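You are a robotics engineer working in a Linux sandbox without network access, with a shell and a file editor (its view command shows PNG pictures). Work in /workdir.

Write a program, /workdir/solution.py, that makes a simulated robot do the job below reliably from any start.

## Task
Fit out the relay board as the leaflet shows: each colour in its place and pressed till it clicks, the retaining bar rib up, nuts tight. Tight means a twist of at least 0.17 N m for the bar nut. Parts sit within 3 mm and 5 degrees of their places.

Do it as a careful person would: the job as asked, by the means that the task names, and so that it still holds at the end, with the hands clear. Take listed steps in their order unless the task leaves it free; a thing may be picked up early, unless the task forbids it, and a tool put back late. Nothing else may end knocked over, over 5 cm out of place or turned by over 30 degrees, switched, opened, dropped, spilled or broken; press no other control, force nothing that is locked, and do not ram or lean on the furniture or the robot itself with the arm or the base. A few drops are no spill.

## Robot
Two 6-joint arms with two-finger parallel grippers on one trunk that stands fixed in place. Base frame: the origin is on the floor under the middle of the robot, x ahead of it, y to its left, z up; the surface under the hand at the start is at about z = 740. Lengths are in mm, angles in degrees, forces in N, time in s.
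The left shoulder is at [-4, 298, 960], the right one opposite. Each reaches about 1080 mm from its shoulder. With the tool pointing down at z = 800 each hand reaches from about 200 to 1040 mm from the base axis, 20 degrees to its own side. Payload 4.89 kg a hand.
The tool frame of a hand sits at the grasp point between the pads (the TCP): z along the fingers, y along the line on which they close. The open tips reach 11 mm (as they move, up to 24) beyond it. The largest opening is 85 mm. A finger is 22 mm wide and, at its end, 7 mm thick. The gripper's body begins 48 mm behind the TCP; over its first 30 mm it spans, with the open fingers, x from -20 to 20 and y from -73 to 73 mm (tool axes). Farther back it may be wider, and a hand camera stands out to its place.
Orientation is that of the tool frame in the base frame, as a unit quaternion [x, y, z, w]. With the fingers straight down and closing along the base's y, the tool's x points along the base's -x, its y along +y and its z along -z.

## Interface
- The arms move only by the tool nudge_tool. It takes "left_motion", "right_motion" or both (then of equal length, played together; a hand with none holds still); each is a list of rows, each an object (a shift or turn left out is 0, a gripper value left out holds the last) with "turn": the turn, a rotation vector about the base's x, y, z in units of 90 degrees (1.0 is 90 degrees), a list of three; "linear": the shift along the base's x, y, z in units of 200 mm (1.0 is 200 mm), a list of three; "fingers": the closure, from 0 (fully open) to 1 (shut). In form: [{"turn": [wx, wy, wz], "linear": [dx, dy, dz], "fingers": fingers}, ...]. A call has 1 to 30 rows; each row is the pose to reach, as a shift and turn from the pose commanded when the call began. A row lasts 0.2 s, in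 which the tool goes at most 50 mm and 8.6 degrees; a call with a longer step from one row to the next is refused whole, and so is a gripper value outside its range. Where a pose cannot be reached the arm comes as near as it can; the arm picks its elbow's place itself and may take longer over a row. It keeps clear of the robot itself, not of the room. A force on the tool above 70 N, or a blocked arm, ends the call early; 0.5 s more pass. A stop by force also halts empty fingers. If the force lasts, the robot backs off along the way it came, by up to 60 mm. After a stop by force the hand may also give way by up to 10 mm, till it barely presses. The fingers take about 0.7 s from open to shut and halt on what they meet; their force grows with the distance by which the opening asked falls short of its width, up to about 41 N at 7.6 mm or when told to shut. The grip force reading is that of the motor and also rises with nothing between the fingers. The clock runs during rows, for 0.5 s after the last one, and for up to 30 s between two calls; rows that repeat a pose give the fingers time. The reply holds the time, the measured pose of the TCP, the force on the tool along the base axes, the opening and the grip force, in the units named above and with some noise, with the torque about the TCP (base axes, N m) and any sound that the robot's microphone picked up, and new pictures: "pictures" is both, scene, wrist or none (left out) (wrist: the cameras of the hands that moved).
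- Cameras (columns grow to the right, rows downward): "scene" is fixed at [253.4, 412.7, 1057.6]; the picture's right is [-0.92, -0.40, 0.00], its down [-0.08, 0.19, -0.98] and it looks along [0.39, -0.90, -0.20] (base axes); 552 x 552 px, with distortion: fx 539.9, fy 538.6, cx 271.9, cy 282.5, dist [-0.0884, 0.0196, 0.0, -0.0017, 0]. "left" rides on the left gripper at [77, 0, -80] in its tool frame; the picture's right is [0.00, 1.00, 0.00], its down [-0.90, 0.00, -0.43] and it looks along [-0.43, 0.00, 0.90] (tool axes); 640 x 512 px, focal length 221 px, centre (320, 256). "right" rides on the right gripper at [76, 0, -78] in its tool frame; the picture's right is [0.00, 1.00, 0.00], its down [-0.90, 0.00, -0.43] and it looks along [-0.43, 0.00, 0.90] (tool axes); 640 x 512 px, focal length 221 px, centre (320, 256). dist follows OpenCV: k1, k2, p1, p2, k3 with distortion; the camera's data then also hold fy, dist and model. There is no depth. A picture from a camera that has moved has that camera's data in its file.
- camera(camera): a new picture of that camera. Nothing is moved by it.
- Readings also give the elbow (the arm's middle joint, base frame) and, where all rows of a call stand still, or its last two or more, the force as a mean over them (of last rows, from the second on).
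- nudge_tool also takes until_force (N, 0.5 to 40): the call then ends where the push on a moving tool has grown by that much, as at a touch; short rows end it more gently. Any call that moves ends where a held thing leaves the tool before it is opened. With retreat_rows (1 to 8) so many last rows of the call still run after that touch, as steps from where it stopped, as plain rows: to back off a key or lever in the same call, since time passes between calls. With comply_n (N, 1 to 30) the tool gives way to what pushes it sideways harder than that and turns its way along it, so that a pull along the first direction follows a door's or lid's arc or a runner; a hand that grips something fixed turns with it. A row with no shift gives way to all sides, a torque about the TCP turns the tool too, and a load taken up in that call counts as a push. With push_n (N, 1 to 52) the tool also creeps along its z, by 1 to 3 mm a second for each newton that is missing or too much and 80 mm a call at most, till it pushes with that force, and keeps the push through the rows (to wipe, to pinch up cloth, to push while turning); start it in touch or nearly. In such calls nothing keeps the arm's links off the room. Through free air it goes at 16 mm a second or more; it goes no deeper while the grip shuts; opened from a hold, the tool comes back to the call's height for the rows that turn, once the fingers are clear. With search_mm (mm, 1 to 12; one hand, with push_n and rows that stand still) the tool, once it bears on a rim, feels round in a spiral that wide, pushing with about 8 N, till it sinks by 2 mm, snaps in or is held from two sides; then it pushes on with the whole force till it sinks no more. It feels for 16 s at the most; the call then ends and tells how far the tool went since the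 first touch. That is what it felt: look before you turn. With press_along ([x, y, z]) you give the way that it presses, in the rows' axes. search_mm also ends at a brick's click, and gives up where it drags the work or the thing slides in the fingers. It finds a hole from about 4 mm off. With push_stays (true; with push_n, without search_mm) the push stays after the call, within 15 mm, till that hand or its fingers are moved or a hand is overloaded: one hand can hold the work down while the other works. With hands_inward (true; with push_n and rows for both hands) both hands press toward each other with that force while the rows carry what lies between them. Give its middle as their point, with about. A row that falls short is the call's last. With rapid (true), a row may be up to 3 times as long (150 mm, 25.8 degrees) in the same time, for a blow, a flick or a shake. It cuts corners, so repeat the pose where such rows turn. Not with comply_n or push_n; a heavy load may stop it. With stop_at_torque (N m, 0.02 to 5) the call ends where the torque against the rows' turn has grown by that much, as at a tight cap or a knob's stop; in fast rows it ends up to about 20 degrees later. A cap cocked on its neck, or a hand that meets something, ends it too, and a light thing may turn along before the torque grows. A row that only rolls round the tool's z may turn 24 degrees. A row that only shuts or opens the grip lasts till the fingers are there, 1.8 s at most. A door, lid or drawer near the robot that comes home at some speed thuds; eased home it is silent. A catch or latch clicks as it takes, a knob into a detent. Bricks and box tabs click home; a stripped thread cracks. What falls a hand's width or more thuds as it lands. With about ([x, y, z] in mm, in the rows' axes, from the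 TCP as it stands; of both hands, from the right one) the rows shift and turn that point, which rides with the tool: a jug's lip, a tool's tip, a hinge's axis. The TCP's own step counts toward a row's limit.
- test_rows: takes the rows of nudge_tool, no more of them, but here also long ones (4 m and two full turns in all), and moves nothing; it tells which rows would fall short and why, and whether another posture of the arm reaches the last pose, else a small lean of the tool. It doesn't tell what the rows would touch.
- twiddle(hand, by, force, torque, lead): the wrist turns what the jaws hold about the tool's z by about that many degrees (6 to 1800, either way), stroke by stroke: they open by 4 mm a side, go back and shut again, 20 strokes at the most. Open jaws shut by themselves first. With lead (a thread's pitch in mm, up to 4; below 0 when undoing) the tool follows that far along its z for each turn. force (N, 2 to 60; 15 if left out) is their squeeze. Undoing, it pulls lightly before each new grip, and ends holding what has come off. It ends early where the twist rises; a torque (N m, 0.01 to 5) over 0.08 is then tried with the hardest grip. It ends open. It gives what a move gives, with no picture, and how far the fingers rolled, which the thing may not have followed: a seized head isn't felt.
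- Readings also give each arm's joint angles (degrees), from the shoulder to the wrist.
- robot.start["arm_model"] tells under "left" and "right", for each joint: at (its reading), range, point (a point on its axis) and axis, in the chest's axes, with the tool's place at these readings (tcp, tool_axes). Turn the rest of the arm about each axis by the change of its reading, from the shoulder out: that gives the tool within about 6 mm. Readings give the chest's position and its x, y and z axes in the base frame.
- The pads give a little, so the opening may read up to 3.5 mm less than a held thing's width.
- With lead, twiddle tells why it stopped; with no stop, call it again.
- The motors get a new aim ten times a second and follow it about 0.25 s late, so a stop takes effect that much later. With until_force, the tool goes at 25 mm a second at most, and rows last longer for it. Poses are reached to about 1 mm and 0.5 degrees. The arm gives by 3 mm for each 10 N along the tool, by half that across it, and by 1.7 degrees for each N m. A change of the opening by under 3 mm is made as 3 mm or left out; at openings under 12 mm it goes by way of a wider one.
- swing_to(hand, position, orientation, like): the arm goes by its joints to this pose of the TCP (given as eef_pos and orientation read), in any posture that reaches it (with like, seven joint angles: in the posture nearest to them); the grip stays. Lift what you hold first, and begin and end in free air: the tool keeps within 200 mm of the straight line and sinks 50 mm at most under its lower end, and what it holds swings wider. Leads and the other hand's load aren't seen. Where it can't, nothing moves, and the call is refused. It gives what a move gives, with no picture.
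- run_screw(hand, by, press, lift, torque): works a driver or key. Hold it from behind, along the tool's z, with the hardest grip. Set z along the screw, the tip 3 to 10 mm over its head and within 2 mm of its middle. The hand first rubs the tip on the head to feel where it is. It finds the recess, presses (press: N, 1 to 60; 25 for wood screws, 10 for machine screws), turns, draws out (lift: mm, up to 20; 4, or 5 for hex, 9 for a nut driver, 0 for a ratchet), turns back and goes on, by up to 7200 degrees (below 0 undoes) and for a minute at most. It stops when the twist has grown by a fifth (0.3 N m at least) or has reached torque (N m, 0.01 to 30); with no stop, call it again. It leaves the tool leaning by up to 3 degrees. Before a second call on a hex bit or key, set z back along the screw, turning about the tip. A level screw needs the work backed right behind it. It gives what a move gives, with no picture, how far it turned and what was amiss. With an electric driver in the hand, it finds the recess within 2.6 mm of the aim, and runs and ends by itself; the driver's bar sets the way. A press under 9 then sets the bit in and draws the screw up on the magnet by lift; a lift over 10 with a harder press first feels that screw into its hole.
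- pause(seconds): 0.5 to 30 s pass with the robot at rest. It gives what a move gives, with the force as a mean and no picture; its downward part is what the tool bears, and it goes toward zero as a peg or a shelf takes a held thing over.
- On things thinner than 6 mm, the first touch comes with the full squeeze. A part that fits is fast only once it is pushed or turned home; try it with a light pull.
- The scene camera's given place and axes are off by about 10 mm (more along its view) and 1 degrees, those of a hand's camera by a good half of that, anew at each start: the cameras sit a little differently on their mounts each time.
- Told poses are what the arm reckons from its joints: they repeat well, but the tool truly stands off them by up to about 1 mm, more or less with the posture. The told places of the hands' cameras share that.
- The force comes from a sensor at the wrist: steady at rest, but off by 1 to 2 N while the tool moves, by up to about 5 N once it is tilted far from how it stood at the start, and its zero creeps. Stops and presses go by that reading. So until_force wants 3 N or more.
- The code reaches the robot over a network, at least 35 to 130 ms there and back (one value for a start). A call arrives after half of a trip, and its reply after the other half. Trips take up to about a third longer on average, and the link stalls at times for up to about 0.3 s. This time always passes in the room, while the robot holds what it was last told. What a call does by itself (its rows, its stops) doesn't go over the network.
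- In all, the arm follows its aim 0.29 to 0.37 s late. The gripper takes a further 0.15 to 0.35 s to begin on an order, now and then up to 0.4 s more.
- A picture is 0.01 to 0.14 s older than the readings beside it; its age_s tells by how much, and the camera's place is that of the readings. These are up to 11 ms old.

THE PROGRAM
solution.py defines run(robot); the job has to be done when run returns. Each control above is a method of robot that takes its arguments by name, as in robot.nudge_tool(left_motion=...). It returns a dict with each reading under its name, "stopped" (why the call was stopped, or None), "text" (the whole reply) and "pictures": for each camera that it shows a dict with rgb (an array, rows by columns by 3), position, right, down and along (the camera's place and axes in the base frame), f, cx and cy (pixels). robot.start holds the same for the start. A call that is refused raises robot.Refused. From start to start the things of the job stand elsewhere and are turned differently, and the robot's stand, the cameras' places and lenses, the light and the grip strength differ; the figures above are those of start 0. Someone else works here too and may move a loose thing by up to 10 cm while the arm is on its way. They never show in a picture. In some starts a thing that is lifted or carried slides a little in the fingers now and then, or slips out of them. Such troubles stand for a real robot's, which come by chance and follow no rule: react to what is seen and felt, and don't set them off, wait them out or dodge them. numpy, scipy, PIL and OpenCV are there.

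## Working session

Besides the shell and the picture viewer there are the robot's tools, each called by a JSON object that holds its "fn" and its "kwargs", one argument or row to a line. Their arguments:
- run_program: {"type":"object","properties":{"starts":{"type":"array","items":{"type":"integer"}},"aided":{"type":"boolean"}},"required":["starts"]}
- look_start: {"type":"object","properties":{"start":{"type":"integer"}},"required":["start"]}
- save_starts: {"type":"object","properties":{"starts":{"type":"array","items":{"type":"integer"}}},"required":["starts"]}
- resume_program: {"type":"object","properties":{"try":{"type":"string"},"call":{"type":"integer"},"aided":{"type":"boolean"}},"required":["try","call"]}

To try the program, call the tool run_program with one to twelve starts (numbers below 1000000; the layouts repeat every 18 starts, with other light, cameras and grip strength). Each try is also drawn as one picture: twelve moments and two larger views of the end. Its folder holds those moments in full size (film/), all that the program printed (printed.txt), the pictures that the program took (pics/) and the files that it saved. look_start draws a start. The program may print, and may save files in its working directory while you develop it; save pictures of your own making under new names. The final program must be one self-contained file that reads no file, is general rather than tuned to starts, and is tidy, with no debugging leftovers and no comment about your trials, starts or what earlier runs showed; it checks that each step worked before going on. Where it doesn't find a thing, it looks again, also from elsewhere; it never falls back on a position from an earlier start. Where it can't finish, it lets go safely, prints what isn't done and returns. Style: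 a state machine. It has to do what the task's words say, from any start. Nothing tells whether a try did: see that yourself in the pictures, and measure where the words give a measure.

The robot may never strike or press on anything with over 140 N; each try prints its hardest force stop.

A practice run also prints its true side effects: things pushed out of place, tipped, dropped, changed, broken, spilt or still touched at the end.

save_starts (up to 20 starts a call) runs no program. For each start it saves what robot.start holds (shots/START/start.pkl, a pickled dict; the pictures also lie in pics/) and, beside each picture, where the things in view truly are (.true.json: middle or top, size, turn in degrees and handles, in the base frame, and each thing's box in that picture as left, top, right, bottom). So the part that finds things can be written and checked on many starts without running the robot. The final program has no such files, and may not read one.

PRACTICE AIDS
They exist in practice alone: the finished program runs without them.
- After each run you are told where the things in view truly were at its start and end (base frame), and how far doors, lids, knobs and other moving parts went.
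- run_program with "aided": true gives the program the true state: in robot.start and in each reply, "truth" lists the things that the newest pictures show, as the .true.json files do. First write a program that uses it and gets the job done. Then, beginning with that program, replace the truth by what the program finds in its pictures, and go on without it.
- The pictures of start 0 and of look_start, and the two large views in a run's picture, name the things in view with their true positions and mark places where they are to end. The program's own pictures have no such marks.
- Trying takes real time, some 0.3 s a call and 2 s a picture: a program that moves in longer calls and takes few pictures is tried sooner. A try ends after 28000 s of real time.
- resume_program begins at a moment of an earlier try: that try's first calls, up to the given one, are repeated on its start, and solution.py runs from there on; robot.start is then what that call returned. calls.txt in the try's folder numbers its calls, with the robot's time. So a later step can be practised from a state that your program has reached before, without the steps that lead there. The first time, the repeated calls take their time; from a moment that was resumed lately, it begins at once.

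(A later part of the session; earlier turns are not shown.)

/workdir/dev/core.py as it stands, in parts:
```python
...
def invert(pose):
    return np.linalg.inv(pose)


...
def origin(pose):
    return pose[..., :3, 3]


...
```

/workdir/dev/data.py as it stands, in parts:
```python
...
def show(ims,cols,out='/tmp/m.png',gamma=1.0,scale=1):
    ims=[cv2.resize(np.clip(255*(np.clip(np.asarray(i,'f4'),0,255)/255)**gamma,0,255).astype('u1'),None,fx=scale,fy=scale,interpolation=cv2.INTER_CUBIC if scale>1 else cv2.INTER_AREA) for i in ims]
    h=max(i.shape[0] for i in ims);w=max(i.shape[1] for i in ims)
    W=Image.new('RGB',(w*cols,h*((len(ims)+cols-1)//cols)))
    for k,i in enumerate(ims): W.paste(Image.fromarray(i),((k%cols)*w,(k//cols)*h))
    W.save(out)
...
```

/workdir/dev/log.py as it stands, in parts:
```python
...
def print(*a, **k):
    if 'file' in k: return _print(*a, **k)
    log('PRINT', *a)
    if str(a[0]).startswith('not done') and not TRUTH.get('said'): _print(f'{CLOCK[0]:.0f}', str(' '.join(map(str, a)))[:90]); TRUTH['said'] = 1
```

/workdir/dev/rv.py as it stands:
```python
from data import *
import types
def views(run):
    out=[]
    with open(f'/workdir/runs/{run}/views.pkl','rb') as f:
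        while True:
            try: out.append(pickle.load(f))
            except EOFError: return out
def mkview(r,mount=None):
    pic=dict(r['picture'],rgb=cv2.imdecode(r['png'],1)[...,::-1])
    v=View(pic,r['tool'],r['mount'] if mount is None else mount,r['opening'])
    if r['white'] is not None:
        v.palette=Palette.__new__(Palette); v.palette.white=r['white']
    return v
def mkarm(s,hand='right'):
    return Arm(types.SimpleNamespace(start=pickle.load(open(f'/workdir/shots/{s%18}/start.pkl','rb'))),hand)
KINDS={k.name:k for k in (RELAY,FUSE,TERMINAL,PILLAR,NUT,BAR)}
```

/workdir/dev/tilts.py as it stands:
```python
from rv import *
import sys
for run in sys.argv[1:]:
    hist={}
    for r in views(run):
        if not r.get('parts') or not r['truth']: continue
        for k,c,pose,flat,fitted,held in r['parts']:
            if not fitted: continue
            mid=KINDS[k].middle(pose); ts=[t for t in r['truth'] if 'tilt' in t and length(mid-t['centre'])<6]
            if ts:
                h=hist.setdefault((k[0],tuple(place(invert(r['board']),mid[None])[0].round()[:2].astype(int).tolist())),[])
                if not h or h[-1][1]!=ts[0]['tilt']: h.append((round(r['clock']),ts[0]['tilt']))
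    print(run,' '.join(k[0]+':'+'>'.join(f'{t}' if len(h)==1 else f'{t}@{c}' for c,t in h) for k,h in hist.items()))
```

{"fn": "run_program", "kwargs": {
  "starts": [211,212,221,218,224,226,232,233],
  "aided": true
}}

```text
start 211: the program ran to its end; ended at 1719 s after 481 calls; force stops 0; side effects: none; picture: runs/027_start211/film.png
truly, at the start (base frame, mm): retaining bar middle [585.0, -310.0, 761.0], turned -90.0 degrees; pillar middle [525.0, -371.0, 762.0], turned 88.0 degrees; pillar middle [701.0, -560.0, 762.0], turned -176.0 degrees; orange relay middle [771.0, -143.0, 750.0], turned 163.0 degrees; blue relay middle [611.0, -49.0, 750.0], turned 64.0 degrees; blue relay middle [611.0, -127.0, 750.0], turned 119.0 degrees; orange relay middle [525.0, -155.0, 750.0], turned -152.0 degrees; red fuse plug middle [570.0, -477.0, 746.0], turned 158.0 degrees; yellow fuse plug middle [790.0, -80.0, 746.0], turned 13.0 degrees; brown fuse plug middle [722.0, -19.0, 746.0], turned 65.0 degrees; green terminal block middle [646.0, -543.0, 748.0], turned 62.0 degrees; green terminal block middle [624.0, -481.0, 748.0], turned 23.0 degrees; grey terminal block middle [873.0, -237.0, 748.0], turned 11.0 degrees; green terminal block middle [637.0, -202.0, 748.0], turned 78.0 degrees; bar nut middle [590.0, -532.0, 748.0], turned -23.0 degrees; bar nut middle [635.0, -396.0, 748.0], turned -17.0 degrees
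truly, at the end (base frame, mm): retaining bar middle [771.0, -309.0, 806.0], turned -90.0 degrees; pillar middle [772.0, -202.0, 776.0], turned 179.0 degrees; pillar middle [772.0, -418.0, 776.0], turned -154.0 degrees; orange relay middle [772.0, -238.0, 774.0], turned 90.0 degrees; blue relay middle [772.0, -334.0, 774.0], turned -90.0 degrees; blue relay middle [772.0, -286.0, 774.0], turned -90.0 degrees; orange relay middle [772.0, -382.0, 774.0], turned 90.0 degrees; red fuse plug middle [725.0, -255.0, 767.0], turned 90.0 degrees; yellow fuse plug middle [725.0, -310.0, 767.0], turned -90.0 degrees; brown fuse plug middle [725.0, -365.0, 767.0], turned -90.0 degrees; green terminal block middle [682.0, -388.0, 766.0], turned -90.0 degrees; green terminal block middle [682.0, -284.0, 766.0], turned -90.0 degrees; grey terminal block middle [682.0, -336.0, 766.0], turned -90.0 degrees; green terminal block middle [682.0, -232.0, 766.0], turned -90.0 degrees; bar nut middle [772.0, -418.0, 812.0], turned -57.0 degrees; bar nut middle [772.0, -202.0, 812.0], turned -55.0 degrees

start 212: the program ran to its end; ended at 1707 s after 467 calls; force stops 0; side effects: none; picture: runs/027_start212/film.png
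truly, at the start (base frame, mm): retaining bar middle [447.0, -317.0, 747.0], turned -91.0 degrees; pillar middle [425.0, -710.0, 762.0], turned 78.0 degrees; pillar middle [731.0, -488.0, 762.0], turned -73.0 degrees; orange relay middle [572.0, -102.0, 750.0], turned -10.0 degrees; blue relay middle [476.0, -25.0, 750.0], turned -160.0 degrees; blue relay middle [451.0, -100.0, 750.0], turned 122.0 degrees; orange relay middle [641.0, -195.0, 750.0], turned -64.0 degrees; red fuse plug middle [589.0, -17.0, 746.0], turned -89.0 degrees; yellow fuse plug middle [552.0, -207.0, 746.0], turned -62.0 degrees; brown fuse plug middle [703.0, -165.0, 746.0], turned 172.0 degrees; green terminal block middle [681.0, -644.0, 748.0], turned -137.0 degrees; green terminal block middle [478.0, -575.0, 748.0], turned 70.0 degrees; grey terminal block middle [488.0, -479.0, 748.0], turned 94.0 degrees; green terminal block middle [682.0, -698.0, 748.0], turned -58.0 degrees; bar nut middle [615.0, -533.0, 748.0], turned -63.0 degrees; bar nut middle [750.0, -417.0, 748.0], turned -103.0 degrees
truly, at the end (base frame, mm): retaining bar middle [672.0, -361.0, 806.0], turned -90.0 degrees; pillar middle [672.0, -468.0, 776.0], turned 138.0 degrees; pillar middle [672.0, -252.0, 776.0], turned 18.0 degrees; orange relay middle [672.0, -432.0, 774.0], turned -90.0 degrees; blue relay middle [672.0, -384.0, 774.0], turned 90.0 degrees; blue relay middle [672.0, -336.0, 774.0], turned -90.0 degrees; orange relay middle [672.0, -288.0, 774.0], turned 90.0 degrees; red fuse plug middle [625.0, -305.0, 767.0], turned -90.0 degrees; yellow fuse plug middle [625.0, -360.0, 767.0], turned -90.0 degrees; brown fuse plug middle [625.0, -415.0, 767.0], turned -91.0 degrees; green terminal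 block middle [582.0, -334.0, 766.0], turned -90.0 degrees; green terminal block middle [582.0, -282.0, 766.0], turned -90.0 degrees; grey terminal block middle [582.0, -386.0, 766.0], turned -90.0 degrees; green terminal block middle [582.0, -438.0, 766.0], turned -90.0 degrees; bar nut middle [672.0, -468.0, 812.0], turned -93.0 degrees; bar nut middle [672.0, -252.0, 812.0], turned -49.0 degrees

start 221: the program ran to its end; ended at 2044 s after 579 calls; force stops 0; side effects: none; picture: runs/027_start221/film.png
truly, at the start (base frame, mm): retaining bar middle [700.0, -293.0, 756.0], turned 100.0 degrees; pillar middle [690.0, -501.0, 762.0], turned -36.0 degrees; pillar middle [882.0, -521.0, 762.0], turned -169.0 degrees; orange relay middle [733.0, -133.0, 750.0], turned 46.0 degrees; blue relay middle [629.0, -203.0, 750.0], turned 118.0 degrees; blue relay middle [1030.0, -28.0, 750.0], turned -104.0 degrees; orange relay middle [785.0, -32.0, 750.0], turned 40.0 degrees; red fuse plug middle [874.0, -97.0, 746.0], turned -107.0 degrees; yellow fuse plug middle [654.0, -78.0, 746.0], turned -90.0 degrees; brown fuse plug middle [830.0, -159.0, 746.0], turned -19.0 degrees; green terminal block middle [750.0, -597.0, 748.0], turned 91.0 degrees; green terminal block middle [778.0, -665.0, 748.0], turned 61.0 degrees; grey terminal block middle [929.0, -574.0, 748.0], turned -21.0 degrees; green terminal block middle [921.0, -380.0, 748.0], turned -2.0 degrees; bar nut middle [674.0, -445.0, 748.0], turned 70.0 degrees; bar nut middle [703.0, -589.0, 748.0], turned -80.0 degrees
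truly, at the end (base frame, mm): retaining bar middle [872.0, -309.0, 806.0], turned 90.0 degrees; pillar middle [872.0, -202.0, 776.0], turned -52.0 degrees; pillar middle [872.0, -418.0, 776.0], turned -112.0 degrees; orange relay middle [872.0, -238.0, 774.0], turned -90.0 degrees; blue relay middle [872.0, -286.0, 774.0], turned -90.0 degrees; blue relay middle [872.0, -334.0, 774.0], turned 90.0 degrees; orange relay middle [872.0, -382.0, 774.0], turned -90.0 degrees; red fuse plug middle [825.0, -255.0, 767.0], turned -90.0 degrees; yellow fuse plug middle [825.0, -310.0, 767.0], turned -90.0 degrees; brown fuse plug middle [825.0, -365.0, 767.0], turned -90.0 degrees; green terminal block middle [782.0, -284.0, 766.0], turned -90.0 degrees; green terminal block middle [782.0, -388.0, 766.0], turned -90.0 degrees; grey terminal block middle [782.0, -336.0, 766.0], turned -90.0 degrees; green terminal block middle [782.0, -232.0, 766.0], turned -90.0 degrees; bar nut middle [872.0, -202.0, 812.0], turned 140.0 degrees; bar nut middle [872.0, -418.0, 812.0], turned -145.0 degrees

start 218: the program ran to its end; ended at 1917 s after 530 calls; force stops 0; side effects: none; picture: runs/027_start218/film.png
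truly, at the start (base frame, mm): retaining bar middle [704.0, 194.0, 761.0], turned -45.0 degrees; pillar middle [1029.0, 190.0, 762.0], turned 47.0 degrees; pillar middle [1019.0, 272.0, 762.0], turned -21.0 degrees; orange relay middle [921.0, 355.0, 750.0], turned 135.0 degrees; blue relay middle [848.0, 421.0, 750.0], turned 84.0 degrees; blue relay middle [540.0, 332.0, 750.0], turned -160.0 degrees; orange relay middle [641.0, 168.0, 750.0], turned 84.0 degrees; red fuse plug middle [691.0, 480.0, 746.0], turned 122.0 degrees; yellow fuse plug middle [623.0, 373.0, 746.0], turned -3.0 degrees; brown fuse plug middle [637.0, 615.0, 746.0], turned -177.0 degrees; green terminal block middle [664.0, 416.0, 748.0], turned -2.0 degrees; green terminal block middle [781.0, 51.0, 748.0], turned 86.0 degrees; grey terminal block middle [880.0, 148.0, 748.0], turned 95.0 degrees; green terminal block middle [1054.0, 227.0, 748.0], turned -60.0 degrees; bar nut middle [996.0, 109.0, 748.0], turned 64.0 degrees; bar nut middle [739.0, 94.0, 748.0], turned 51.0 degrees
truly, at the end (base frame, mm): retaining bar middle [836.0, 327.0, 806.0], turned -45.0 degrees; pillar middle [912.0, 250.0, 776.0], turned 117.0 degrees; pillar middle [759.0, 403.0, 776.0], turned 82.0 degrees; orange relay middle [785.0, 378.0, 774.0], turned -45.0 degrees; blue relay middle [819.0, 344.0, 774.0], turned -45.0 degrees; blue relay middle [853.0, 310.0, 774.0], turned 135.0 degrees; orange relay middle [887.0, 276.0, 774.0], turned 135.0 degrees; red fuse plug middle [764.0, 332.0, 767.0], turned -45.0 degrees; yellow fuse plug middle [803.0, 293.0, 767.0], turned 135.0 degrees; brown fuse plug middle [842.0, 255.0, 767.0], turned -45.0 degrees; green terminal block middle [717.0, 318.0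, 766.0], turned -45.0 degrees; green terminal block middle [754.0, 281.0, 766.0], turned -45.0 degrees; grey terminal block middle [791.0, 245.0, 766.0], turned -45.0 degrees; green terminal block middle [827.0, 208.0, 766.0], turned -45.0 degrees; bar nut middle [912.0, 250.0, 812.0], turned 35.0 degrees; bar nut middle [759.0, 403.0, 812.0], turned 97.0 degrees

start 224: the program ran to its end; ended at 2071 s after 595 calls; force stops 0; side effects: none; picture: runs/027_start224/film.png
truly, at the start (base frame, mm): retaining bar middle [532.0, -88.0, 747.0], turned 84.0 degrees; pillar middle [649.0, -556.0, 762.0], turned -30.0 degrees; pillar middle [449.0, -593.0, 762.0], turned 36.0 degrees; orange relay middle [431.0, -198.0, 750.0], turned -174.0 degrees; blue relay middle [460.0, 0.0, 750.0], turned -73.0 degrees; blue relay middle [655.0, -102.0, 750.0], turned -9.0 degrees; orange relay middle [733.0, -326.0, 750.0], turned 38.0 degrees; red fuse plug middle [530.0, -267.0, 746.0], turned -145.0 degrees; yellow fuse plug middle [663.0, -159.0, 746.0], turned 176.0 degrees; brown fuse plug middle [443.0, -454.0, 746.0], turned 156.0 degrees; green terminal block middle [529.0, -521.0, 748.0], turned -152.0 degrees; green terminal block middle [539.0, -378.0, 748.0], turned 177.0 degrees; grey terminal block middle [665.0, -464.0, 748.0], turned 135.0 degrees; green terminal block middle [520.0, -422.0, 748.0], turned 9.0 degrees; bar nut middle [465.0, -249.0, 748.0], turned 78.0 degrees; bar nut middle [769.0, -248.0, 748.0], turned -50.0 degrees
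truly, at the end (base frame, mm): retaining bar middle [672.0, -311.0, 806.0], turned 90.0 degrees; pillar middle [672.0, -202.0, 776.0], turned 66.0 degrees; pillar middle [672.0, -419.0, 776.0], turned 81.0 degrees; orange relay middle [672.0, -238.0, 774.0], turned -90.0 degrees; blue relay middle [672.0, -334.0, 774.0], turned -90.0 degrees; blue relay middle [672.0, -286.0, 774.0], turned 90.0 degrees; orange relay middle [672.0, -382.0, 774.0], turned 90.0 degrees; red fuse plug middle [625.0, -255.0, 767.0], turned -90.0 degrees; yellow fuse plug middle [625.0, -310.0, 767.0], turned 90.0 degrees; brown fuse plug middle [625.0, -365.0, 767.0], turned -90.0 degrees; green terminal block middle [582.0, -284.0, 766.0], turned -90.0 degrees; green terminal block middle [582.0, -232.0, 766.0], turned -90.0 degrees; grey terminal block middle [582.0, -336.0, 766.0], turned -90.0 degrees; green terminal block middle [582.0, -388.0, 766.0], turned 90.0 degrees; bar nut middle [465.0, -249.0, 748.0], turned 78.0 degrees; bar nut middle [672.0, -202.0, 812.0], turned 3.0 degrees
2071 not done: black nut on the right stud

start 226: the program ran to its end; ended at 1679 s after 442 calls; force stops 0; side effects: none; picture: runs/027_start226/film.png
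truly, at the start (base frame, mm): retaining bar middle [585.0, -360.0, 761.0], turned -90.0 degrees; pillar middle [621.0, -249.0, 762.0], turned -108.0 degrees; pillar middle [757.0, -571.0, 762.0], turned -134.0 degrees; orange relay middle [905.0, -15.0, 750.0], turned -17.0 degrees; blue relay middle [662.0, -175.0, 750.0], turned 36.0 degrees; blue relay middle [776.0, -129.0, 750.0], turned -30.0 degrees; orange relay middle [833.0, -67.0, 750.0], turned -75.0 degrees; red fuse plug middle [852.0, -476.0, 746.0], turned -175.0 degrees; yellow fuse plug middle [550.0, -187.0, 746.0], turned 177.0 degrees; brown fuse plug middle [622.0, -115.0, 746.0], turned -56.0 degrees; green terminal block middle [613.0, -594.0, 748.0], turned -87.0 degrees; green terminal block middle [840.0, -575.0, 748.0], turned 69.0 degrees; grey terminal block middle [529.0, -397.0, 748.0], turned -76.0 degrees; green terminal block middle [539.0, -575.0, 748.0], turned 104.0 degrees; bar nut middle [894.0, -623.0, 748.0], turned -121.0 degrees; bar nut middle [605.0, -526.0, 748.0], turned -119.0 degrees
truly, at the end (base frame, mm): retaining bar middle [772.0, -360.0, 806.0], turned -90.0 degrees; pillar middle [772.0, -252.0, 776.0], turned -27.0 degrees; pillar middle [773.0, -468.0, 776.0], turned -106.0 degrees; orange relay middle [772.0, -432.0, 774.0], turned 90.0 degrees; blue relay middle [772.0, -336.0, 774.0], turned 90.0 degrees; blue relay middle [772.0, -384.0, 774.0], turned -90.0 degrees; orange relay middle [772.0, -288.0, 774.0], turned -90.0 degrees; red fuse plug middle [725.0, -305.0, 767.0], turned -90.0 degrees; yellow fuse plug middle [725.0, -360.0, 767.0], turned -90.0 degrees; brown fuse plug middle [725.0, -415.0, 767.0], turned -90.0 degrees; green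 terminal block middle [682.0, -282.0, 766.0], turned -90.0 degrees; green terminal block middle [682.0, -334.0, 766.0], turned -90.0 degrees; grey terminal block middle [682.0, -386.0, 766.0], turned -90.0 degrees; green terminal block middle [682.0, -438.0, 766.0], turned -90.0 degrees; bar nut middle [772.0, -468.0, 812.0], turned -167.0 degrees; bar nut middle [772.0, -252.0, 812.0], turned -47.0 degrees

start 232: the program ran to its end; ended at 1936 s after 539 calls; force stops 0; side effects: none; picture: runs/027_start232/film.png
truly, at the start (base frame, mm): retaining bar middle [565.0, -204.0, 761.0], turned 40.0 degrees; pillar middle [542.0, -434.0, 762.0], turned 94.0 degrees; pillar middle [719.0, -376.0, 762.0], turned 143.0 degrees; orange relay middle [769.0, -430.0, 750.0], turned 8.0 degrees; blue relay middle [591.0, -42.0, 750.0], turned -108.0 degrees; blue relay middle [728.0, -118.0, 750.0], turned 133.0 degrees; orange relay middle [755.0, -5.0, 750.0], turned 108.0 degrees; red fuse plug middle [530.0, -362.0, 746.0], turned -39.0 degrees; yellow fuse plug middle [684.0, -11.0, 746.0], turned 60.0 degrees; brown fuse plug middle [509.0, -75.0, 746.0], turned 144.0 degrees; green terminal block middle [534.0, -516.0, 748.0], turned -2.0 degrees; green terminal block middle [763.0, -376.0, 748.0], turned -52.0 degrees; grey terminal block middle [532.0, -632.0, 748.0], turned 27.0 degrees; green terminal block middle [588.0, -660.0, 748.0], turned 160.0 degrees; bar nut middle [468.0, -497.0, 748.0], turned 110.0 degrees; bar nut middle [634.0, -519.0, 748.0], turned 70.0 degrees
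truly, at the end (base frame, mm): retaining bar middle [672.0, -311.0, 806.0], turned 90.0 degrees; pillar middle [672.0, -418.0, 776.0], turned 124.0 degrees; pillar middle [672.0, -203.0, 776.0], turned -126.0 degrees; orange relay middle [672.0, -382.0, 774.0], turned -90.0 degrees; blue relay middle [672.0, -334.0, 774.0], turned -90.0 degrees; blue relay middle [672.0, -286.0, 774.0], turned -90.0 degrees; orange relay middle [672.0, -238.0, 774.0], turned -90.0 degrees; red fuse plug middle [625.0, -255.0, 767.0], turned -91.0 degrees; yellow fuse plug middle [625.0, -310.0, 767.0], turned -90.0 degrees; brown fuse plug middle [625.0, -365.0, 767.0], turned -90.0 degrees; green terminal block middle [582.0, -232.0, 766.0], turned -90.0 degrees; green terminal block middle [582.0, -284.0, 766.0], turned -90.0 degrees; grey terminal block middle [582.0, -336.0, 766.0], turned -90.0 degrees; green terminal block middle [582.0, -388.0, 766.0], turned -90.0 degrees; bar nut middle [672.0, -418.0, 812.0], turned 65.0 degrees; bar nut middle [672.0, -202.0, 812.0], turned 143.0 degrees

start 233: the program ran to its end; ended at 2081 s after 566 calls; force stops 0; side effects: none; picture: runs/027_start233/film.png
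truly, at the start (base frame, mm): retaining bar middle [512.0, -363.0, 749.0], turned 83.0 degrees; pillar middle [592.0, -204.0, 762.0], turned -54.0 degrees; pillar middle [622.0, -509.0, 762.0], turned 8.0 degrees; orange relay middle [811.0, -399.0, 750.0], turned -166.0 degrees; blue relay middle [714.0, -92.0, 750.0], turned -15.0 degrees; blue relay middle [736.0, -152.0, 750.0], turned 27.0 degrees; orange relay middle [607.0, -100.0, 750.0], turned 75.0 degrees; red fuse plug middle [666.0, -148.0, 746.0], turned 45.0 degrees; yellow fuse plug middle [569.0, -33.0, 746.0], turned 132.0 degrees; brown fuse plug middle [651.0, 40.0, 746.0], turned 32.0 degrees; green terminal block middle [583.0, -367.0, 748.0], turned 42.0 degrees; green terminal block middle [773.0, -496.0, 748.0], turned -113.0 degrees; grey terminal block middle [589.0, -267.0, 748.0], turned -179.0 degrees; green terminal block middle [759.0, -552.0, 748.0], turned 158.0 degrees; bar nut middle [600.0, -584.0, 748.0], turned 34.0 degrees; bar nut middle [782.0, -218.0, 748.0], turned -117.0 degrees
truly, at the end (base frame, mm): retaining bar middle [722.0, -311.0, 806.0], turned 90.0 degrees; pillar middle [722.0, -202.0, 776.0], turned 22.0 degrees; pillar middle [722.0, -418.0, 776.0], turned 37.0 degrees; orange relay middle [722.0, -382.0, 774.0], turned -90.0 degrees; blue relay middle [722.0, -286.0, 774.0], turned -90.0 degrees; blue relay middle [722.0, -334.0, 774.0], turned -90.0 degrees; orange relay middle [722.0, -238.0, 774.0], turned 90.0 degrees; red fuse plug middle [675.0, -255.0, 767.0], turned 90.0 degrees; yellow fuse plug middle [675.0, -310.0, 767.0], turned 90.0 degrees; brown fuse plug middle [675.0, -365.0, 767.0], turned -90.0 degrees; green terminal block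 middle [632.0, -232.0, 766.0], turned -90.0 degrees; green terminal block middle [632.0, -284.0, 766.0], turned -90.0 degrees; grey terminal block middle [632.0, -336.0, 766.0], turned -90.0 degrees; green terminal block middle [632.0, -388.0, 766.0], turned -90.0 degrees; bar nut middle [722.0, -418.0, 812.0], turned 4.0 degrees; bar nut middle [722.0, -202.0, 812.0], turned -135.0 degrees
```

```bash
cd /workdir; dev/py dev/tilts.py 027_start{211,212,221,218,224,226,232,233}; for s in 211 212 221 218 224 226 232 233; do echo == $s; grep -E "RAISED|Traceback|leant|thud" runs/027_start$s/log.txt | cut -c1-150 | head -20; done
```

```text
027_start211 r:0 r:0 r:0 r:0 f:0 f:0 f:0 t:0 t:0 t:0 t:0 p:0 p:0 b:0 n:0 n:0
027_start212 r:0 r:0 r:0 r:0 f:0 f:0 f:0 t:0 t:0 t:0 t:0 p:0 p:0 b:0 n:0 n:0
027_start221 r:0 r:0 r:0 r:0 f:0 f:0 f:0 t:0 t:1 t:0 t:0 p:0 p:0 b:0 n:0 n:0
027_start218 r:0 r:0 r:0 r:0 f:0 f:0 f:0 t:0 t:0 t:0 t:0 p:0 p:0 b:0 n:0 n:0
027_start224 r:0 r:0 r:0 r:0 f:0 f:0 f:0 t:0 t:0 t:0 t:0 p:0 p:0 b:0 n:0
027_start226 r:0 r:0 r:0 r:0 f:0 f:0 f:0 t:0 t:0 t:0 t:1 p:0 p:0 b:0 n:0 n:0
027_start232 r:0 r:0 r:0 r:0 f:0 f:0 f:1 t:2 t:0 t:0 t:0 p:0 p:0 b:0 n:0 n:0
027_start233 r:0 r:0 r:0 r:0 f:0 f:0 f:0 t:0 t:0 t:0 t:0 p:0 p:0 b:0 n:0 n:0
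== 211
== 212
  198.2 study RAISED Trouble('the blue relay is not where it seemed to be') call 53
== 221
  796.4 carry RAISED Trouble('a move was stopped: stopped in row 11 (right hand): the held thing left the tool; the comma call 267
 1012.1 carry RAISED Trouble('a move was stopped: stopped in row 15 (right hand): the held thing left the tool; the comma call 336
 1398.8 study RAISED Trouble('the white pillar is not where it seemed to be') call 467
== 218
  382.4 carry RAISED Trouble('a move was stopped: stopped in row 15 (left hand): the held thing left the tool; the comman call 118
== 224
  523.4 take RAISED Trouble('the fingers shut to 0 mm, not on the yellow fuse') call 174
 1435.6 take RAISED Trouble('the fingers met something beside the black nut') call 440
 1481.2 take RAISED Trouble('the fingers met something beside the black nut') call 451
 1526.5 take RAISED Trouble('the fingers met something beside the black nut') call 462
 1570.4 take RAISED Trouble('the fingers met something beside the black nut') call 473
 1617.2 take RAISED Trouble('the fingers met something beside the black nut') call 484
 1663.5 take RAISED Trouble('the fingers met something beside the black nut') call 495
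 1709.2 take RAISED Trouble('the fingers met something beside the black nut') call 506
 1754.8 take RAISED Trouble('the fingers met something beside the black nut') call 517
 1800.3 take RAISED Trouble('the fingers met something beside the black nut') call 528
 1845.6 take RAISED Trouble('the fingers met something beside the black nut') call 539
 1889.4 take RAISED Trouble('the fingers met something beside the black nut') call 550
 1932.7 take RAISED Trouble('the fingers met something beside the black nut') call 561
 1977.0 take RAISED Trouble('the fingers met something beside the black nut') call 572
 2022.8 take RAISED Trouble('the fingers met something beside the black nut') call 583
 2067.9 take RAISED Trouble('the fingers met something beside the black nut') call 594
== 226
== 232
 1077.8 carry RAISED Trouble('a move was stopped: stopped in row 8 (right hand): the held thing left the tool; the comman call 367
 1173.1 carry RAISED Trouble('a move was stopped: stopped in row 5 (right hand): the held thing left the tool; the comman call 395
== 233
  119.0 study RAISED Trouble('the orange relay is not where it seemed to be') call 24
  553.0 carry RAISED Trouble('a move was stopped: stopped in row 4 (right hand): the held thing left the tool; the comman call 160
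  771.5 carry RAISED Trouble('a move was stopped: stopped in row 14 (right hand): the held thing left the tool; the comma call 222
```

```bash
cd /workdir; awk '/done: black nut on the left/{f=1} f{print; n++} n>45{exit}' runs/027_start224/log.txt | cut -c1-230; grep "map_table" runs/027_start224/log.txt
```

```text
 1424.4 PRINT done: black nut on the left stud
 1424.4 tick_off [ 671.4 -202.3  879.8] op 36.3 [0.0s #437]
 1424.4 choose black nut at [-165.   63.    8.] up 1.0 w24 gap8 lean 10>10 to [-100.  180.] up 1 [3.1s #437]
 1430.2    refine approach nut v73 0.88 shift [-1.  -0.8  0. ] turn [0. 0. 0.] err [-0.7 -0.1  0. ]
 1430.2 approach [ 468.6 -248.1  818.3] op 41.7 [0.9s #438]
 1435.6       . [ 467.5 -249.3  777.8] op 41.7 ["stopped in row 16 (right hand): the force on the tool changed by as much as was asked; the commanded pose now lies on the row's line, as far along as the tool got"]
 1435.6 take RAISED Trouble('the fingers met something beside the black nut') call 440
 1435.6 PRINT take: the fingers met something beside the black nut
 1439.8 recover [ 467.3 -248.9  849.9] op 41.7 [0.0s #442]
 1452.1    find_stray black nut v74 0.99 at [-165.7   62.1    8.1] z-row [-0.0, 0.0, 1.0] err [-0.3 -0.   0.1]
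 1452.1 search [ 462.6 -232.7  923.4] op 85.0 [4.9s #445]
 1452.1 choose [ 462.6 -232.7  923.4] op 85.0 [0.0s #445]
 1468.8    fit_flat black nut v77 0.97 at [-165.7   62.1    8. ] z-row [0.0, 0.0, 1.0] err [-0.3 -0.   0. ]
 1468.8    fit_freely black nut v77 0.97 at [-165.7   62.1    8.1] z-row [-0.0, 0.0, 1.0] err [-0.3 -0.   0.1]
 1468.8 study flat True [4.3s #448]
 1468.8 choose black nut at [-166.   62.    8.] up 1.0 w24 gap8 lean 5>5 to [-100.  180.] up 1 [2.1s #448]
 1476.0    refine approach nut v80 0.87 shift [-0.5  0.1  0. ] turn [0. 0. 0.] err [-0.7  0.1  0. ]
 1476.0 approach [ 465.9 -249.3  817.5] op 40.6 [0.9s #449]
 1481.2       . [ 466.9 -247.9  777.1] op 40.6 ["stopped in row 15 (right hand): the force on the tool changed by as much as was asked; the commanded pose now lies on the row's line, as far along as the tool got"]
 1481.2 take RAISED Trouble('the fingers met something beside the black nut') call 451
 1481.2 PRINT take: the fingers met something beside the black nut
 1485.4 recover [ 466.1 -248.   849.6] op 40.6 [0.0s #453]
 1497.7    find_stray black nut v81 0.99 at [-165.6   62.2    8.1] z-row [-0.0, 0.0, 1.0] err [-0.3  0.1  0.1]
 1497.7 search [ 462.  -232.9  922.7] op 85.0 [5.1s #456]
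 1497.7 choose [ 462.  -232.9  922.7] op 85.0 [0.0s #456]
 1514.1    fit_flat black nut v84 0.98 at [-165.8   62.1    8. ] z-row [0.0, 0.0, 1.0] err [-0.4  0.   0. ]
 1514.1    fit_freely black nut v84 0.98 at [-165.8   62.1    8.1] z-row [-0.0, 0.0, 1.0] err [-0.5  0.   0.1]
 1514.1 study flat True [4.2s #459]
 1514.1 choose black nut at [-166.   62.    8.] up 1.0 w24 gap8 lean 5>5 to [-100.  180.] up 1 [2.1s #459]
 1521.4    refine approach nut v87 0.85 shift [-0.2  0.1  0. ] turn [0. 0. 0.] err [-0.6  0.1  0. ]
 1521.4 approach [ 466.5 -249.3  817.8] op 41.3 [0.8s #460]
 1526.5       . [ 465.4 -249.1  777.3] op 41.3 ["stopped in row 15 (right hand): the force on the tool changed by as much as was asked; the commanded pose now lies on the row's line, as far along as the tool got"]
 1526.5 take RAISED Trouble('the fingers met something beside the black nut') call 462
 1526.5 PRINT take: the fingers met something beside the black nut
 1530.7 recover [ 465.4 -248.6  850.1] op 41.3 [0.0s #464]
 1542.9    find_stray black nut v88 1.00 at [-165.6   62.1    8.1] z-row [-0.01, 0.0, 1.0] err [-0.2  0.   0.1]
 1542.9 search [ 462.7 -233.7  922.6] op 85.0 [4.2s #467]
 1542.9 choose [ 462.7 -233.7  922.6] op 85.0 [0.0s #467]
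 1558.2    fit_flat black nut v91 0.96 at [-165.7   62.1    8. ] z-row [0.0, 0.0, 1.0] err [-0.3  0.   0. ]
 1558.2    fit_freely black nut v91 0.96 at [-165.7   62.1    8.1] z-row [0.0, 0.0, 1.0] err [-0.4 -0.   0.1]
 1558.2 study flat True [3.7s #470]
 1558.2 choose black nut at [-166.   62.    8.] up 1.0 w24 gap8 lean 5>5 to [-100.  180.] up 1 [1.9s #470]
 1565.1    refine approach nut v94 0.85 shift [-0.1 -0.   0. ] turn [0. 0. 0.] err [-0.4  0.   0. ]
 1565.1 approach [ 466.1 -248.8  817.5] op 40.6 [0.7s #471]
 1570.4       . [ 466.6 -249.1  777.2] op 40.6 ["stopped in row 16 (right hand): the force on the tool changed by as much as was asked; the commanded pose now lies on the row's line, as far along as the tool got"]
 1570.4 take RAISED Trouble('the fingers met something beside the black nut') call 473
   69.8 map_table board [ 630.3 -311.2  754. ] -0.05 mount [ 77.5  -2.2 -78.1] parts 16 [38.4s #20]
```

```bash
cd /workdir; cat > dev/t24.py <<'E'
from rv import *
R=views('027_start224')
for n in (73,80,87,94):
    r=R[n]; p=r['plan']; T=invert(r['board'])@r['part'][2]@p['grip']; print(origin(T),T[:3,:3].round(2).tolist(),p['width'],p['room'])
show([mkview(R[n]).rgb for n in (9,73,77,80)],2,gamma=0.7)
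E
dev/py dev/t24.py; grep -n -B8 -A3 "fingers shut to 0" runs/027_start224/log.txt | cut -c1-220 | head -30
```

```text
[-161.63   62.72   16.18] [[-0.98, -0.0, -0.17], [-0.0, 1.0, -0.0], [0.17, 0.0, -0.98]] 24.4 (8.0, 3.0)
[-164.01   62.06   15.41] [[-1.0, -0.0, -0.09], [-0.0, 1.0, -0.0], [0.09, 0.0, -1.0]] 24.4 (8.0, 3.0)
[-164.17   62.13   15.41] [[-1.0, -0.0, -0.09], [-0.0, 1.0, -0.0], [0.09, 0.0, -1.0]] 24.4 (8.0, 3.0)
[-164.06   62.11   15.41] [[-1.0, -0.0, -0.09], [-0.0, 1.0, -0.0], [0.09, 0.0, -1.0]] 24.4 (8.0, 3.0)
117-  507.5 press_home [ 625.9 -256.4  839.5] op 0.0 [0.0s #168]
118-  508.7    refine check fuse v31 1.22 shift [-1.7  0.3  0. ] turn [0. 0. 0.] err [-1.  -0.9  0.2]
119-  508.7 check TILT red fuse 0 [754.0, 781.0] [0.3s #169]
120-  508.7 PRINT done: red fuse in F1
121-  508.7 tick_off [ 625.8 -256.2  839.2] op 0.0 [0.0s #169]
122-  508.7 choose yellow fuse at [ 32. 153.   6.] up 0.0 w25 gap8 lean 25>65 to [ 20. 200.] up 1 [0.4s #169]
123-  514.2    refine approach fuse v32 1.19 shift [-0.1  1.2  0. ] turn [ 0.  -0.  -0.7] err [-0.7  1.5  0.5]
124-  514.2 approach [ 663.1 -148.2  816.4] op 41.7 [0.8s #170]
125:  523.4 take RAISED Trouble('the fingers shut to 0 mm, not on the yellow fuse') call 174
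126:  523.4 PRINT take: the fingers shut to 0 mm, not on the yellow fuse
127-  527.7 recover [ 663.  -147.6  850.2] op 41.7 [0.0s #176]
128-  541.9    find_stray yellow fuse v33 1.24 at [ -3.6 217.6   7.2] z-row [1.0, 0.01, 0.08] err [0.9 0.4 1.2]
129-  541.9 search [ 660.3 -142.1  922.5] op 85.0 [4.2s #179]
```

View /tmp/m.png

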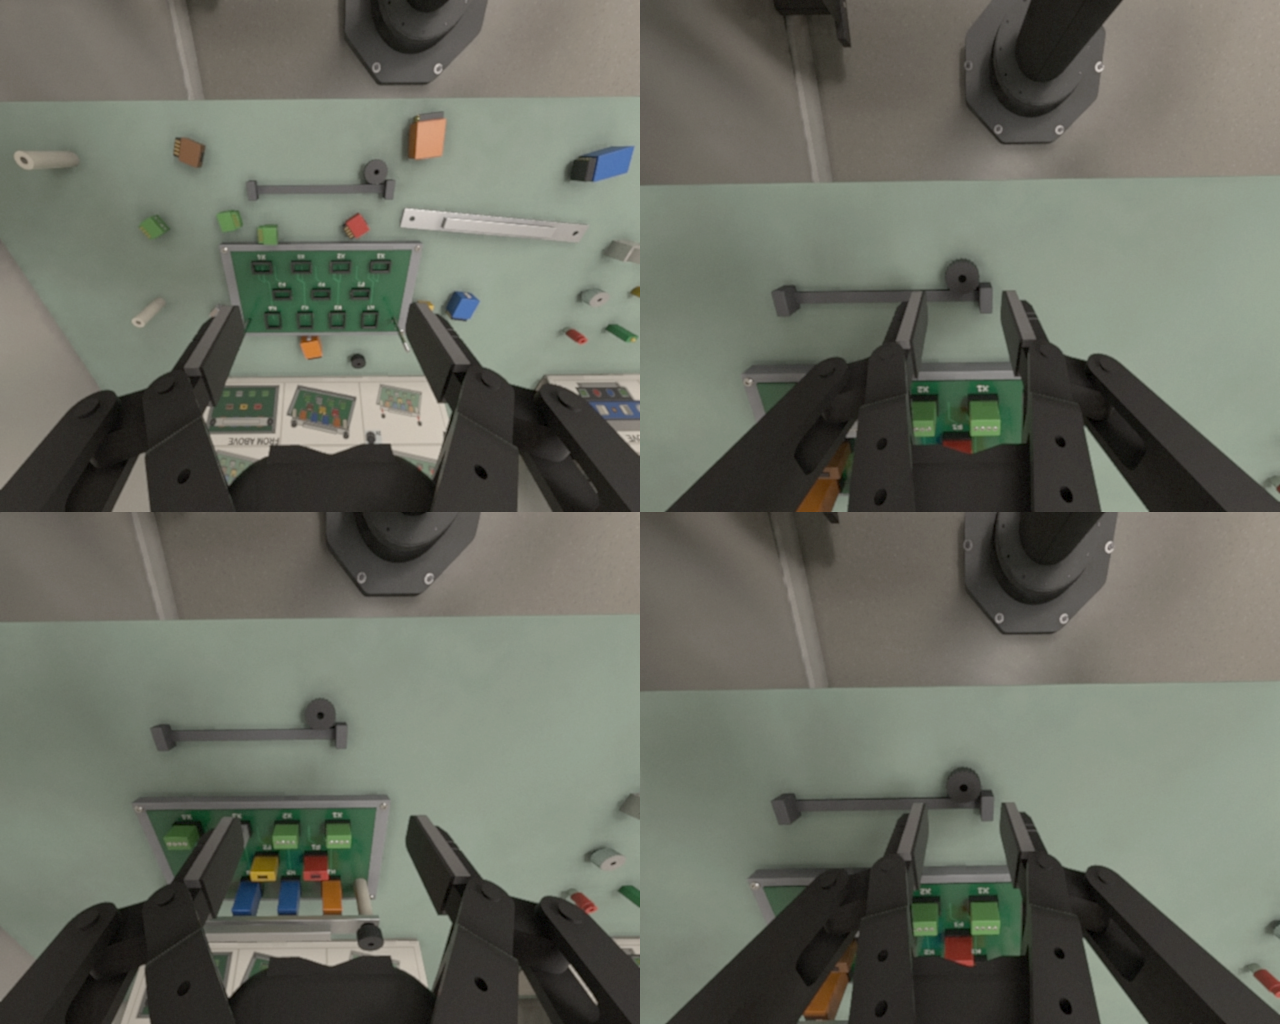

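```bash
cd /workdir; cat dev/src/55_map.py dev/src/45_colour.py
```

```text
# ------------------------------------------------------------------------------- the table top
# Maps have cells of 1 mm.  Their frame is the board's, lowered to the table.

MAP_LOW = np.array([-420, -560])
MAP_SIZE = np.array([920, 1360])
CELL = 3                 # of the coarse maps
COARSE = np.moveaxis(np.indices(MAP_SIZE), 0, -1)[::CELL, ::CELL] + MAP_LOW
UNSEEN = 270
LEAFLET_SLOPE = 1.8
LEVELS = (0, 3, 6, 10, 14, 18, 22, 27, 32, 38, 45, 52, 60, 70, 82, 96, 115, 140, 170, 210)


def footprint(points, margin=0):
    """The cells under the hull of some points."""
    cells = np.zeros(MAP_SIZE, np.uint8)
    fill_hull(cells, (points[:, :2] - MAP_LOW)[:, ::-1], 1)
    return cv2.dilate(cells, disc(margin)) > 0


def paint(heights, shape, pose):
    """Raise a map to the top of a shape."""
    corners = place(pose, shape.corners)[:, :2]
    low = np.clip(np.floor(corners.min(0)).astype(int) - MAP_LOW, 0, MAP_SIZE - 1)
    high = np.clip(np.ceil(corners.max(0)).astype(int) - MAP_LOW, 0, MAP_SIZE - 1) + 1
    x, y = grid(*[np.arange(a, b) for a, b in zip(low, high)])
    far = 1e6
    eye = np.r_[corners.mean(0), far]
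    depth = shape.cast(place(invert(pose), eye[None])[0],
                       place(invert(pose), np.c_[x + MAP_LOW[0], y + MAP_LOW[1], 0 * x]))[0]
    heights[x, y] = np.maximum(heights[x, y], np.clip(np.round(far * (1 - depth)), 0, UNSEEN))


class TableMap:
    """How high things on the table can be at the most: nothing stands where a camera has seen
    through to the bare table."""

    def __init__(self, table):
        self.table = table
        self.heights = np.full(MAP_SIZE, UNSEEN, np.int16)
        self.bare = np.zeros(MAP_SIZE, bool)

    def homography(self, view, level):
        """From the map's columns and rows at a level to a view's pixels."""
        lens = np.array([[view.focal, 0, view.centre[0], 0], [0, view.focal, view.centre[1], 0],
                         [0, 0, 1, 0]])
        cells = np.array([[0, 1, MAP_LOW[0]], [1, 0, MAP_LOW[1]], [0, 0, level], [0, 0, 1]])
        return lens @ invert(view.camera) @ self.table @ cells

    def to_map(self, view, mask, level):
        return cv2.warpPerspective(mask, self.homography(view, level), tuple(MAP_SIZE[::-1]),
                                   flags=cv2.INTER_NEAREST | cv2.WARP_INVERSE_MAP) > 0

    def update(self, view, known):
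        """Lower the map where a view shows bare table, and raise it where the view shows
        something that neither the map nor the known heights account for."""
        height = view.eye[2] - origin(self.table)[2]
        levels = [level for level in LEVELS if level < height - 25]
        usable = (view.free > 0.99) & (-view.rays[..., 2] > max(height / 480, 0.4))
        table = view.likeness('table')
        clear = cv2.medianBlur((usable & (table > 0.85)).astype(np.uint8), 3)
        patches = ndimage.label(cv2.morphologyEx(clear, cv2.MORPH_OPEN, disc(1)))[0]
        clear = ((patches > 0) & (np.bincount(patches.ravel())[patches] > 1500)).astype(np.uint8)
        for level in levels[::-1]:
            seen = self.to_map(view, clear, level)
            self.heights[seen & (self.heights > level)] = level
        self.bare |= seen
        standing = np.maximum(self.heights, known)
        hidden = np.zeros_like(clear)
        for level in levels:
            hidden |= cv2.warpPerspective((standing > level).astype(np.uint8),
                                          self.homography(view, level), clear.shape[::-1],
                                          flags=cv2.INTER_NEAREST)
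        new = usable & (table < 0.2) & (cv2.dilate(hidden, disc(4)) == 0)
        new = cv2.morphologyEx(new.astype(np.uint8), cv2.MORPH_OPEN, disc(3))
        for level in levels if new.any() else ():
            if 0 < level <= PILLAR.size[2]:
                self.heights[self.to_map(view, new, level) & (self.heights < level)] = level

    def find_bounds(self):
        """Work out the table's front edge, the walls beside it and the foot of the leaflets."""
        x, y = (np.arange(size) + low for size, low in zip(MAP_SIZE, MAP_LOW))
        self.front = x[self.bare.sum(1) > 100][0]
        rows = self.bare[(x > self.front) & (x < 150)]
        right, left = y[rows.argmax(1)], y[::-1][rows[:, ::-1].argmax(1)]
        self.walls = tuple(
            np.median(edge) + 12 * side if np.percentile(abs(edge - np.median(edge)), 70) < 3
            else 5000.0 * side for edge, side in ((right, -1), (left, 1)))
        covered = ~ndimage.maximum_filter1d(self.bare, 61, axis=0, origin=-30) & (x > 120)[:, None]
        foot = ndimage.median_filter(x[covered.argmax(0)], 101)
        self.ceiling = np.where(x[:, None] > foot, 8 + LEAFLET_SLOPE * (x[:, None] - foot), UNSEEN)
        inside = (y > np.median(right)) & (y < np.median(left))
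        self.open_top = (x[:, None] > self.front) & (x[:, None] < foot) & inside
        beside = (y < self.walls[0] + 16) | (y > self.walls[1] - 16)
        self.ceiling[(x[:, None] < self.front + 3) | beside] = 0
        self.ceiling = np.minimum(self.ceiling, UNSEEN).astype(np.int16)


def evidence(views, table, colour, levels):
    """Coarse maps of how much the views agree on a colour at each of some levels."""
    layers = []
    for level in levels:
        points = place(table, np.dstack([COARSE, np.full(COARSE.shape[:2], level)]))
        total, seen = 0.0, (520.0 / 200) ** -4
        for view in views:
            weight = view.sees(points) * (length(points - view.eye) / 200) ** -4
            total = total + weight * sample(view.likeness(colour), view.project(points))
            seen = seen + weight
        layers.append(total / seen)
    return np.array(layers, np.float32)


def spots_in(found, reach):
    """Yields the middles of the blobs in a coarse map with their strength, the strongest first."""
    while True:
        strength = found.max()
        near = length(COARSE - COARSE.reshape(-1, 2)[found.argmax()]) < reach
        if strength < 0.25:
            return
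        spot = COARSE[near & (found > 0.7 * strength)].mean(0)
        found[near] = 0
        yield np.r_[spot, 0.0], strength


def views_of(views, point, count, radius=22.0):
    """The views that show a place best, and from different sides."""
    ring = point + circle(radius, sides=6)
    ranks = {view: length(view.eye - point) + 0.5 * length((view.eye - point)[:2])
             + 300 * (1 - view.sees(ring).mean()) for view in views if view.sees(point[None])[0]}
    chosen = []
    while ranks and len(chosen) < count:
        chosen.append(min(ranks, key=ranks.get))
        del ranks[chosen[-1]]
        for view in ranks:
            ranks[view] += 100 * (unit(view.eye - point) @ unit(chosen[-1].eye - point) > 0.97)
    return chosen


def blobs(found, where):
    """What stands out in a coarse map in blobs of a part's size, in those cells of the map."""
    wide = cv2.morphologyEx(found, cv2.MORPH_OPEN, np.ones((1, 66 // CELL)))
    return (cv2.GaussianBlur(found, (0, 0), 4 / CELL) - wide) * where[::CELL, ::CELL]


def find_flat(views, table, kind, colour, where, count):
    """The poses of up to so many parts of a kind that rest flat on the table."""
    top = place(kind.rests[0 if kind.round else 1][0], kind.shape.corners)[:, 2].max()
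    found = blobs(evidence(views, table, colour, (11, top - 2)).max(0), where)
    fits = []
    for spot, strength in itertools.islice(spots_in(found, kind.shape.radius), count + 7):
        if len(fits) >= count and strength < 0.6:
            break
        spot = origin(table @ shift(*spot))
        best = views_of(views, spot + Z * top / 2, 3)
        pose, rating = fit_flat(best, kind, colour, spot) if best else (None, 0.0)
        if rating > kind.rating:
            fits.append((pose, rating))
            found[footprint(place(invert(table) @ pose, kind.shape.corners), 8)[::CELL, ::CELL]] = 0
    poses = []
    for pose, _ in sorted(fits, key=lambda fit: -fit[1]):
        if all(length(kind.middle(pose) - kind.middle(other)) > 14 for other in poses):
            poses.append(pose)
    return poses[:count]


def find_stray(views, ground, kind, colour, where):
    """The likeliest pose of a part that may have fallen onto anything, and its rating."""
    levels = np.arange(10, 80, 8)
    above = levels[:, None, None] - ground.heights[::CELL, ::CELL]
    layers = evidence(views, ground.table, colour, levels) * ((above > 5) & (above < 30))
    fits = []
    for spot, _ in itertools.islice(spots_in(blobs(layers.max(0), where), kind.shape.radius), 6):
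        spot = origin(ground.table @ shift(*spot))
        best = views_of(views, np.r_[spot[:2], ground.levels_near(spot)[-1] + 15], 3)
        pose, rating = fit_freely(best, kind, colour, spot, ground) if best else (None, 0.0)
        if rating > 0 and where[ground.cells(kind.middle(pose)[None])[1]]:
            fits.append((pose, rating))
        if best_fit(fits)[1] > kind.rating:
            break
    return best_fit(fits)


def find_bar(views, ground, where):
    """The bar's pose and its rating.  It may rest at a slant, or rolled onto an edge."""
    half, fits = 45, []
    for level in (9, 30, 52):
        found = evidence(views, ground.table, 'metal', (level + 1, level + 13)).max(0)
        best, best_angle = np.zeros(found.shape), np.zeros(found.shape)
        for angle in np.arange(0.0, 180, 2):
            pattern = np.zeros((2 * half + 1,) * 2, np.float32)
            for outline, value in ((rectangle(130, 26), -0.4), (rectangle(118, 12), 1.0)):
                fill_hull(pattern, place(turn(Z, angle), outline)[:, 1::-1] / CELL + half, value)
            match = cv2.filter2D(found, -1, pattern / (pattern > 0).sum()) * where[::CELL, ::CELL]
            best_angle[match > best] = angle
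            best = np.maximum(best, match)
        for _ in range(3):
            peak = np.unravel_index(best.argmax(), best.shape)
            if best[peak] < 0.2 or best_fit(fits)[1] > BAR.rating:
                break
            pose = ground.table @ shift(*COARSE[peak], level) @ turn(Z, best_angle[peak])
            fits.append(fit_bar(views_of(views, origin(pose), 5, 110), pose, ground))
            best[length(COARSE - COARSE[peak]) < 40] = 0
        if best_fit(fits)[1] > BAR.rating:
            break
    return best_fit(fits)


def fit_bar(views, pose, ground):
    guesses = [pose @ shift(z=7) @ turn(X, roll) @ shift(z=-7) for roll in (0, 35, -35)]
    pose, _ = best_fit(refine(views, BAR, 'metal', guess, (5, 3, 5, 8, 2.5, 1.2), pose, 9, ground)
                       for guess in guesses)
    return refine(views, BAR, 'metal', pose, (1.5, 1, 1.5, 5, 0.7, 0.4), pose, 12, ground)


# ----------------------------------------------------------------------------------- colours

HUES = {'red': 3.0, 'brown': 22.0, 'orange': 24.0, 'yellow': 45.0, 'green': 110.0, 'blue': 221.0}
TABLE_COLOUR = np.array([0.878, 1.0, 0.905])


def ramp(value, zero, one):
    return np.clip((value - zero) / (one - zero), 0, 1)


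def chroma(rgb):
    """Hue and colourfulness as a complex number; glare changes neither."""
    red, green, blue = np.moveaxis(rgb, -1, 0)
    return red - (green + blue) / 2 + 0.866j * (green - blue)


class Palette:
    """Tells colours apart in the light of the day, which the table round the board shows."""

    def __init__(self, views, board):
        x, y = grid(np.arange(-200.0, 170, 8), np.arange(-300.0, 300, 8))
        points = place(board, np.c_[x, y, 0 * x - BOARD_HEIGHT][(abs(x) > 95) | (abs(y) > 150)])
        table = np.median(np.vstack([sample(view.rgb, view.project(points[view.sees(points)]))
                                     for view in views]), 0)
        self.white = (table / TABLE_COLOUR).astype(np.float32)

    def likeness(self, rgb, colour):
        """How much each pixel looks like a colour, from 0 to 1."""
        rgb = rgb / self.white
        light, colourful = rgb.mean(-1), chroma(rgb)
        tint = colourful / (light + 0.01)
        noise = 0.008 / (light + 0.02)
        if colour == 'table':
            off = abs(tint - chroma(TABLE_COLOUR) / TABLE_COLOUR.mean())
            return ramp(off - noise, 0.075, 0.035) * ramp(light, 0.22, 0.36)
        if colour == 'white':
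            return ramp(abs(tint - (0.065 + 0.085j)), 0.095, 0.05) * ramp(light, 0.35, 0.55)
        if colour not in HUES:
            dark, bright = {'black': (-1, 0.72), 'grey': (0.5, 1.7), 'metal': (0.35, 9)}[colour]
            return (ramp(abs(tint) - noise, 0.08, 0.035) * ramp(light - dark, 0, 0.15)
                    * ramp(bright - light, 0, 0.15))
        off = abs(wrap(np.degrees(np.angle(colourful)) - HUES[colour]))
        like = ramp(off, 15, 8) * ramp(abs(tint), 0.17, 0.28)
        vivid = ramp(np.maximum(abs(tint) / 0.85, abs(colourful) / 0.66), 0.88, 1.1)
        return like * {'orange': vivid, 'brown': 1 - vivid}.get(colour, 1)
```

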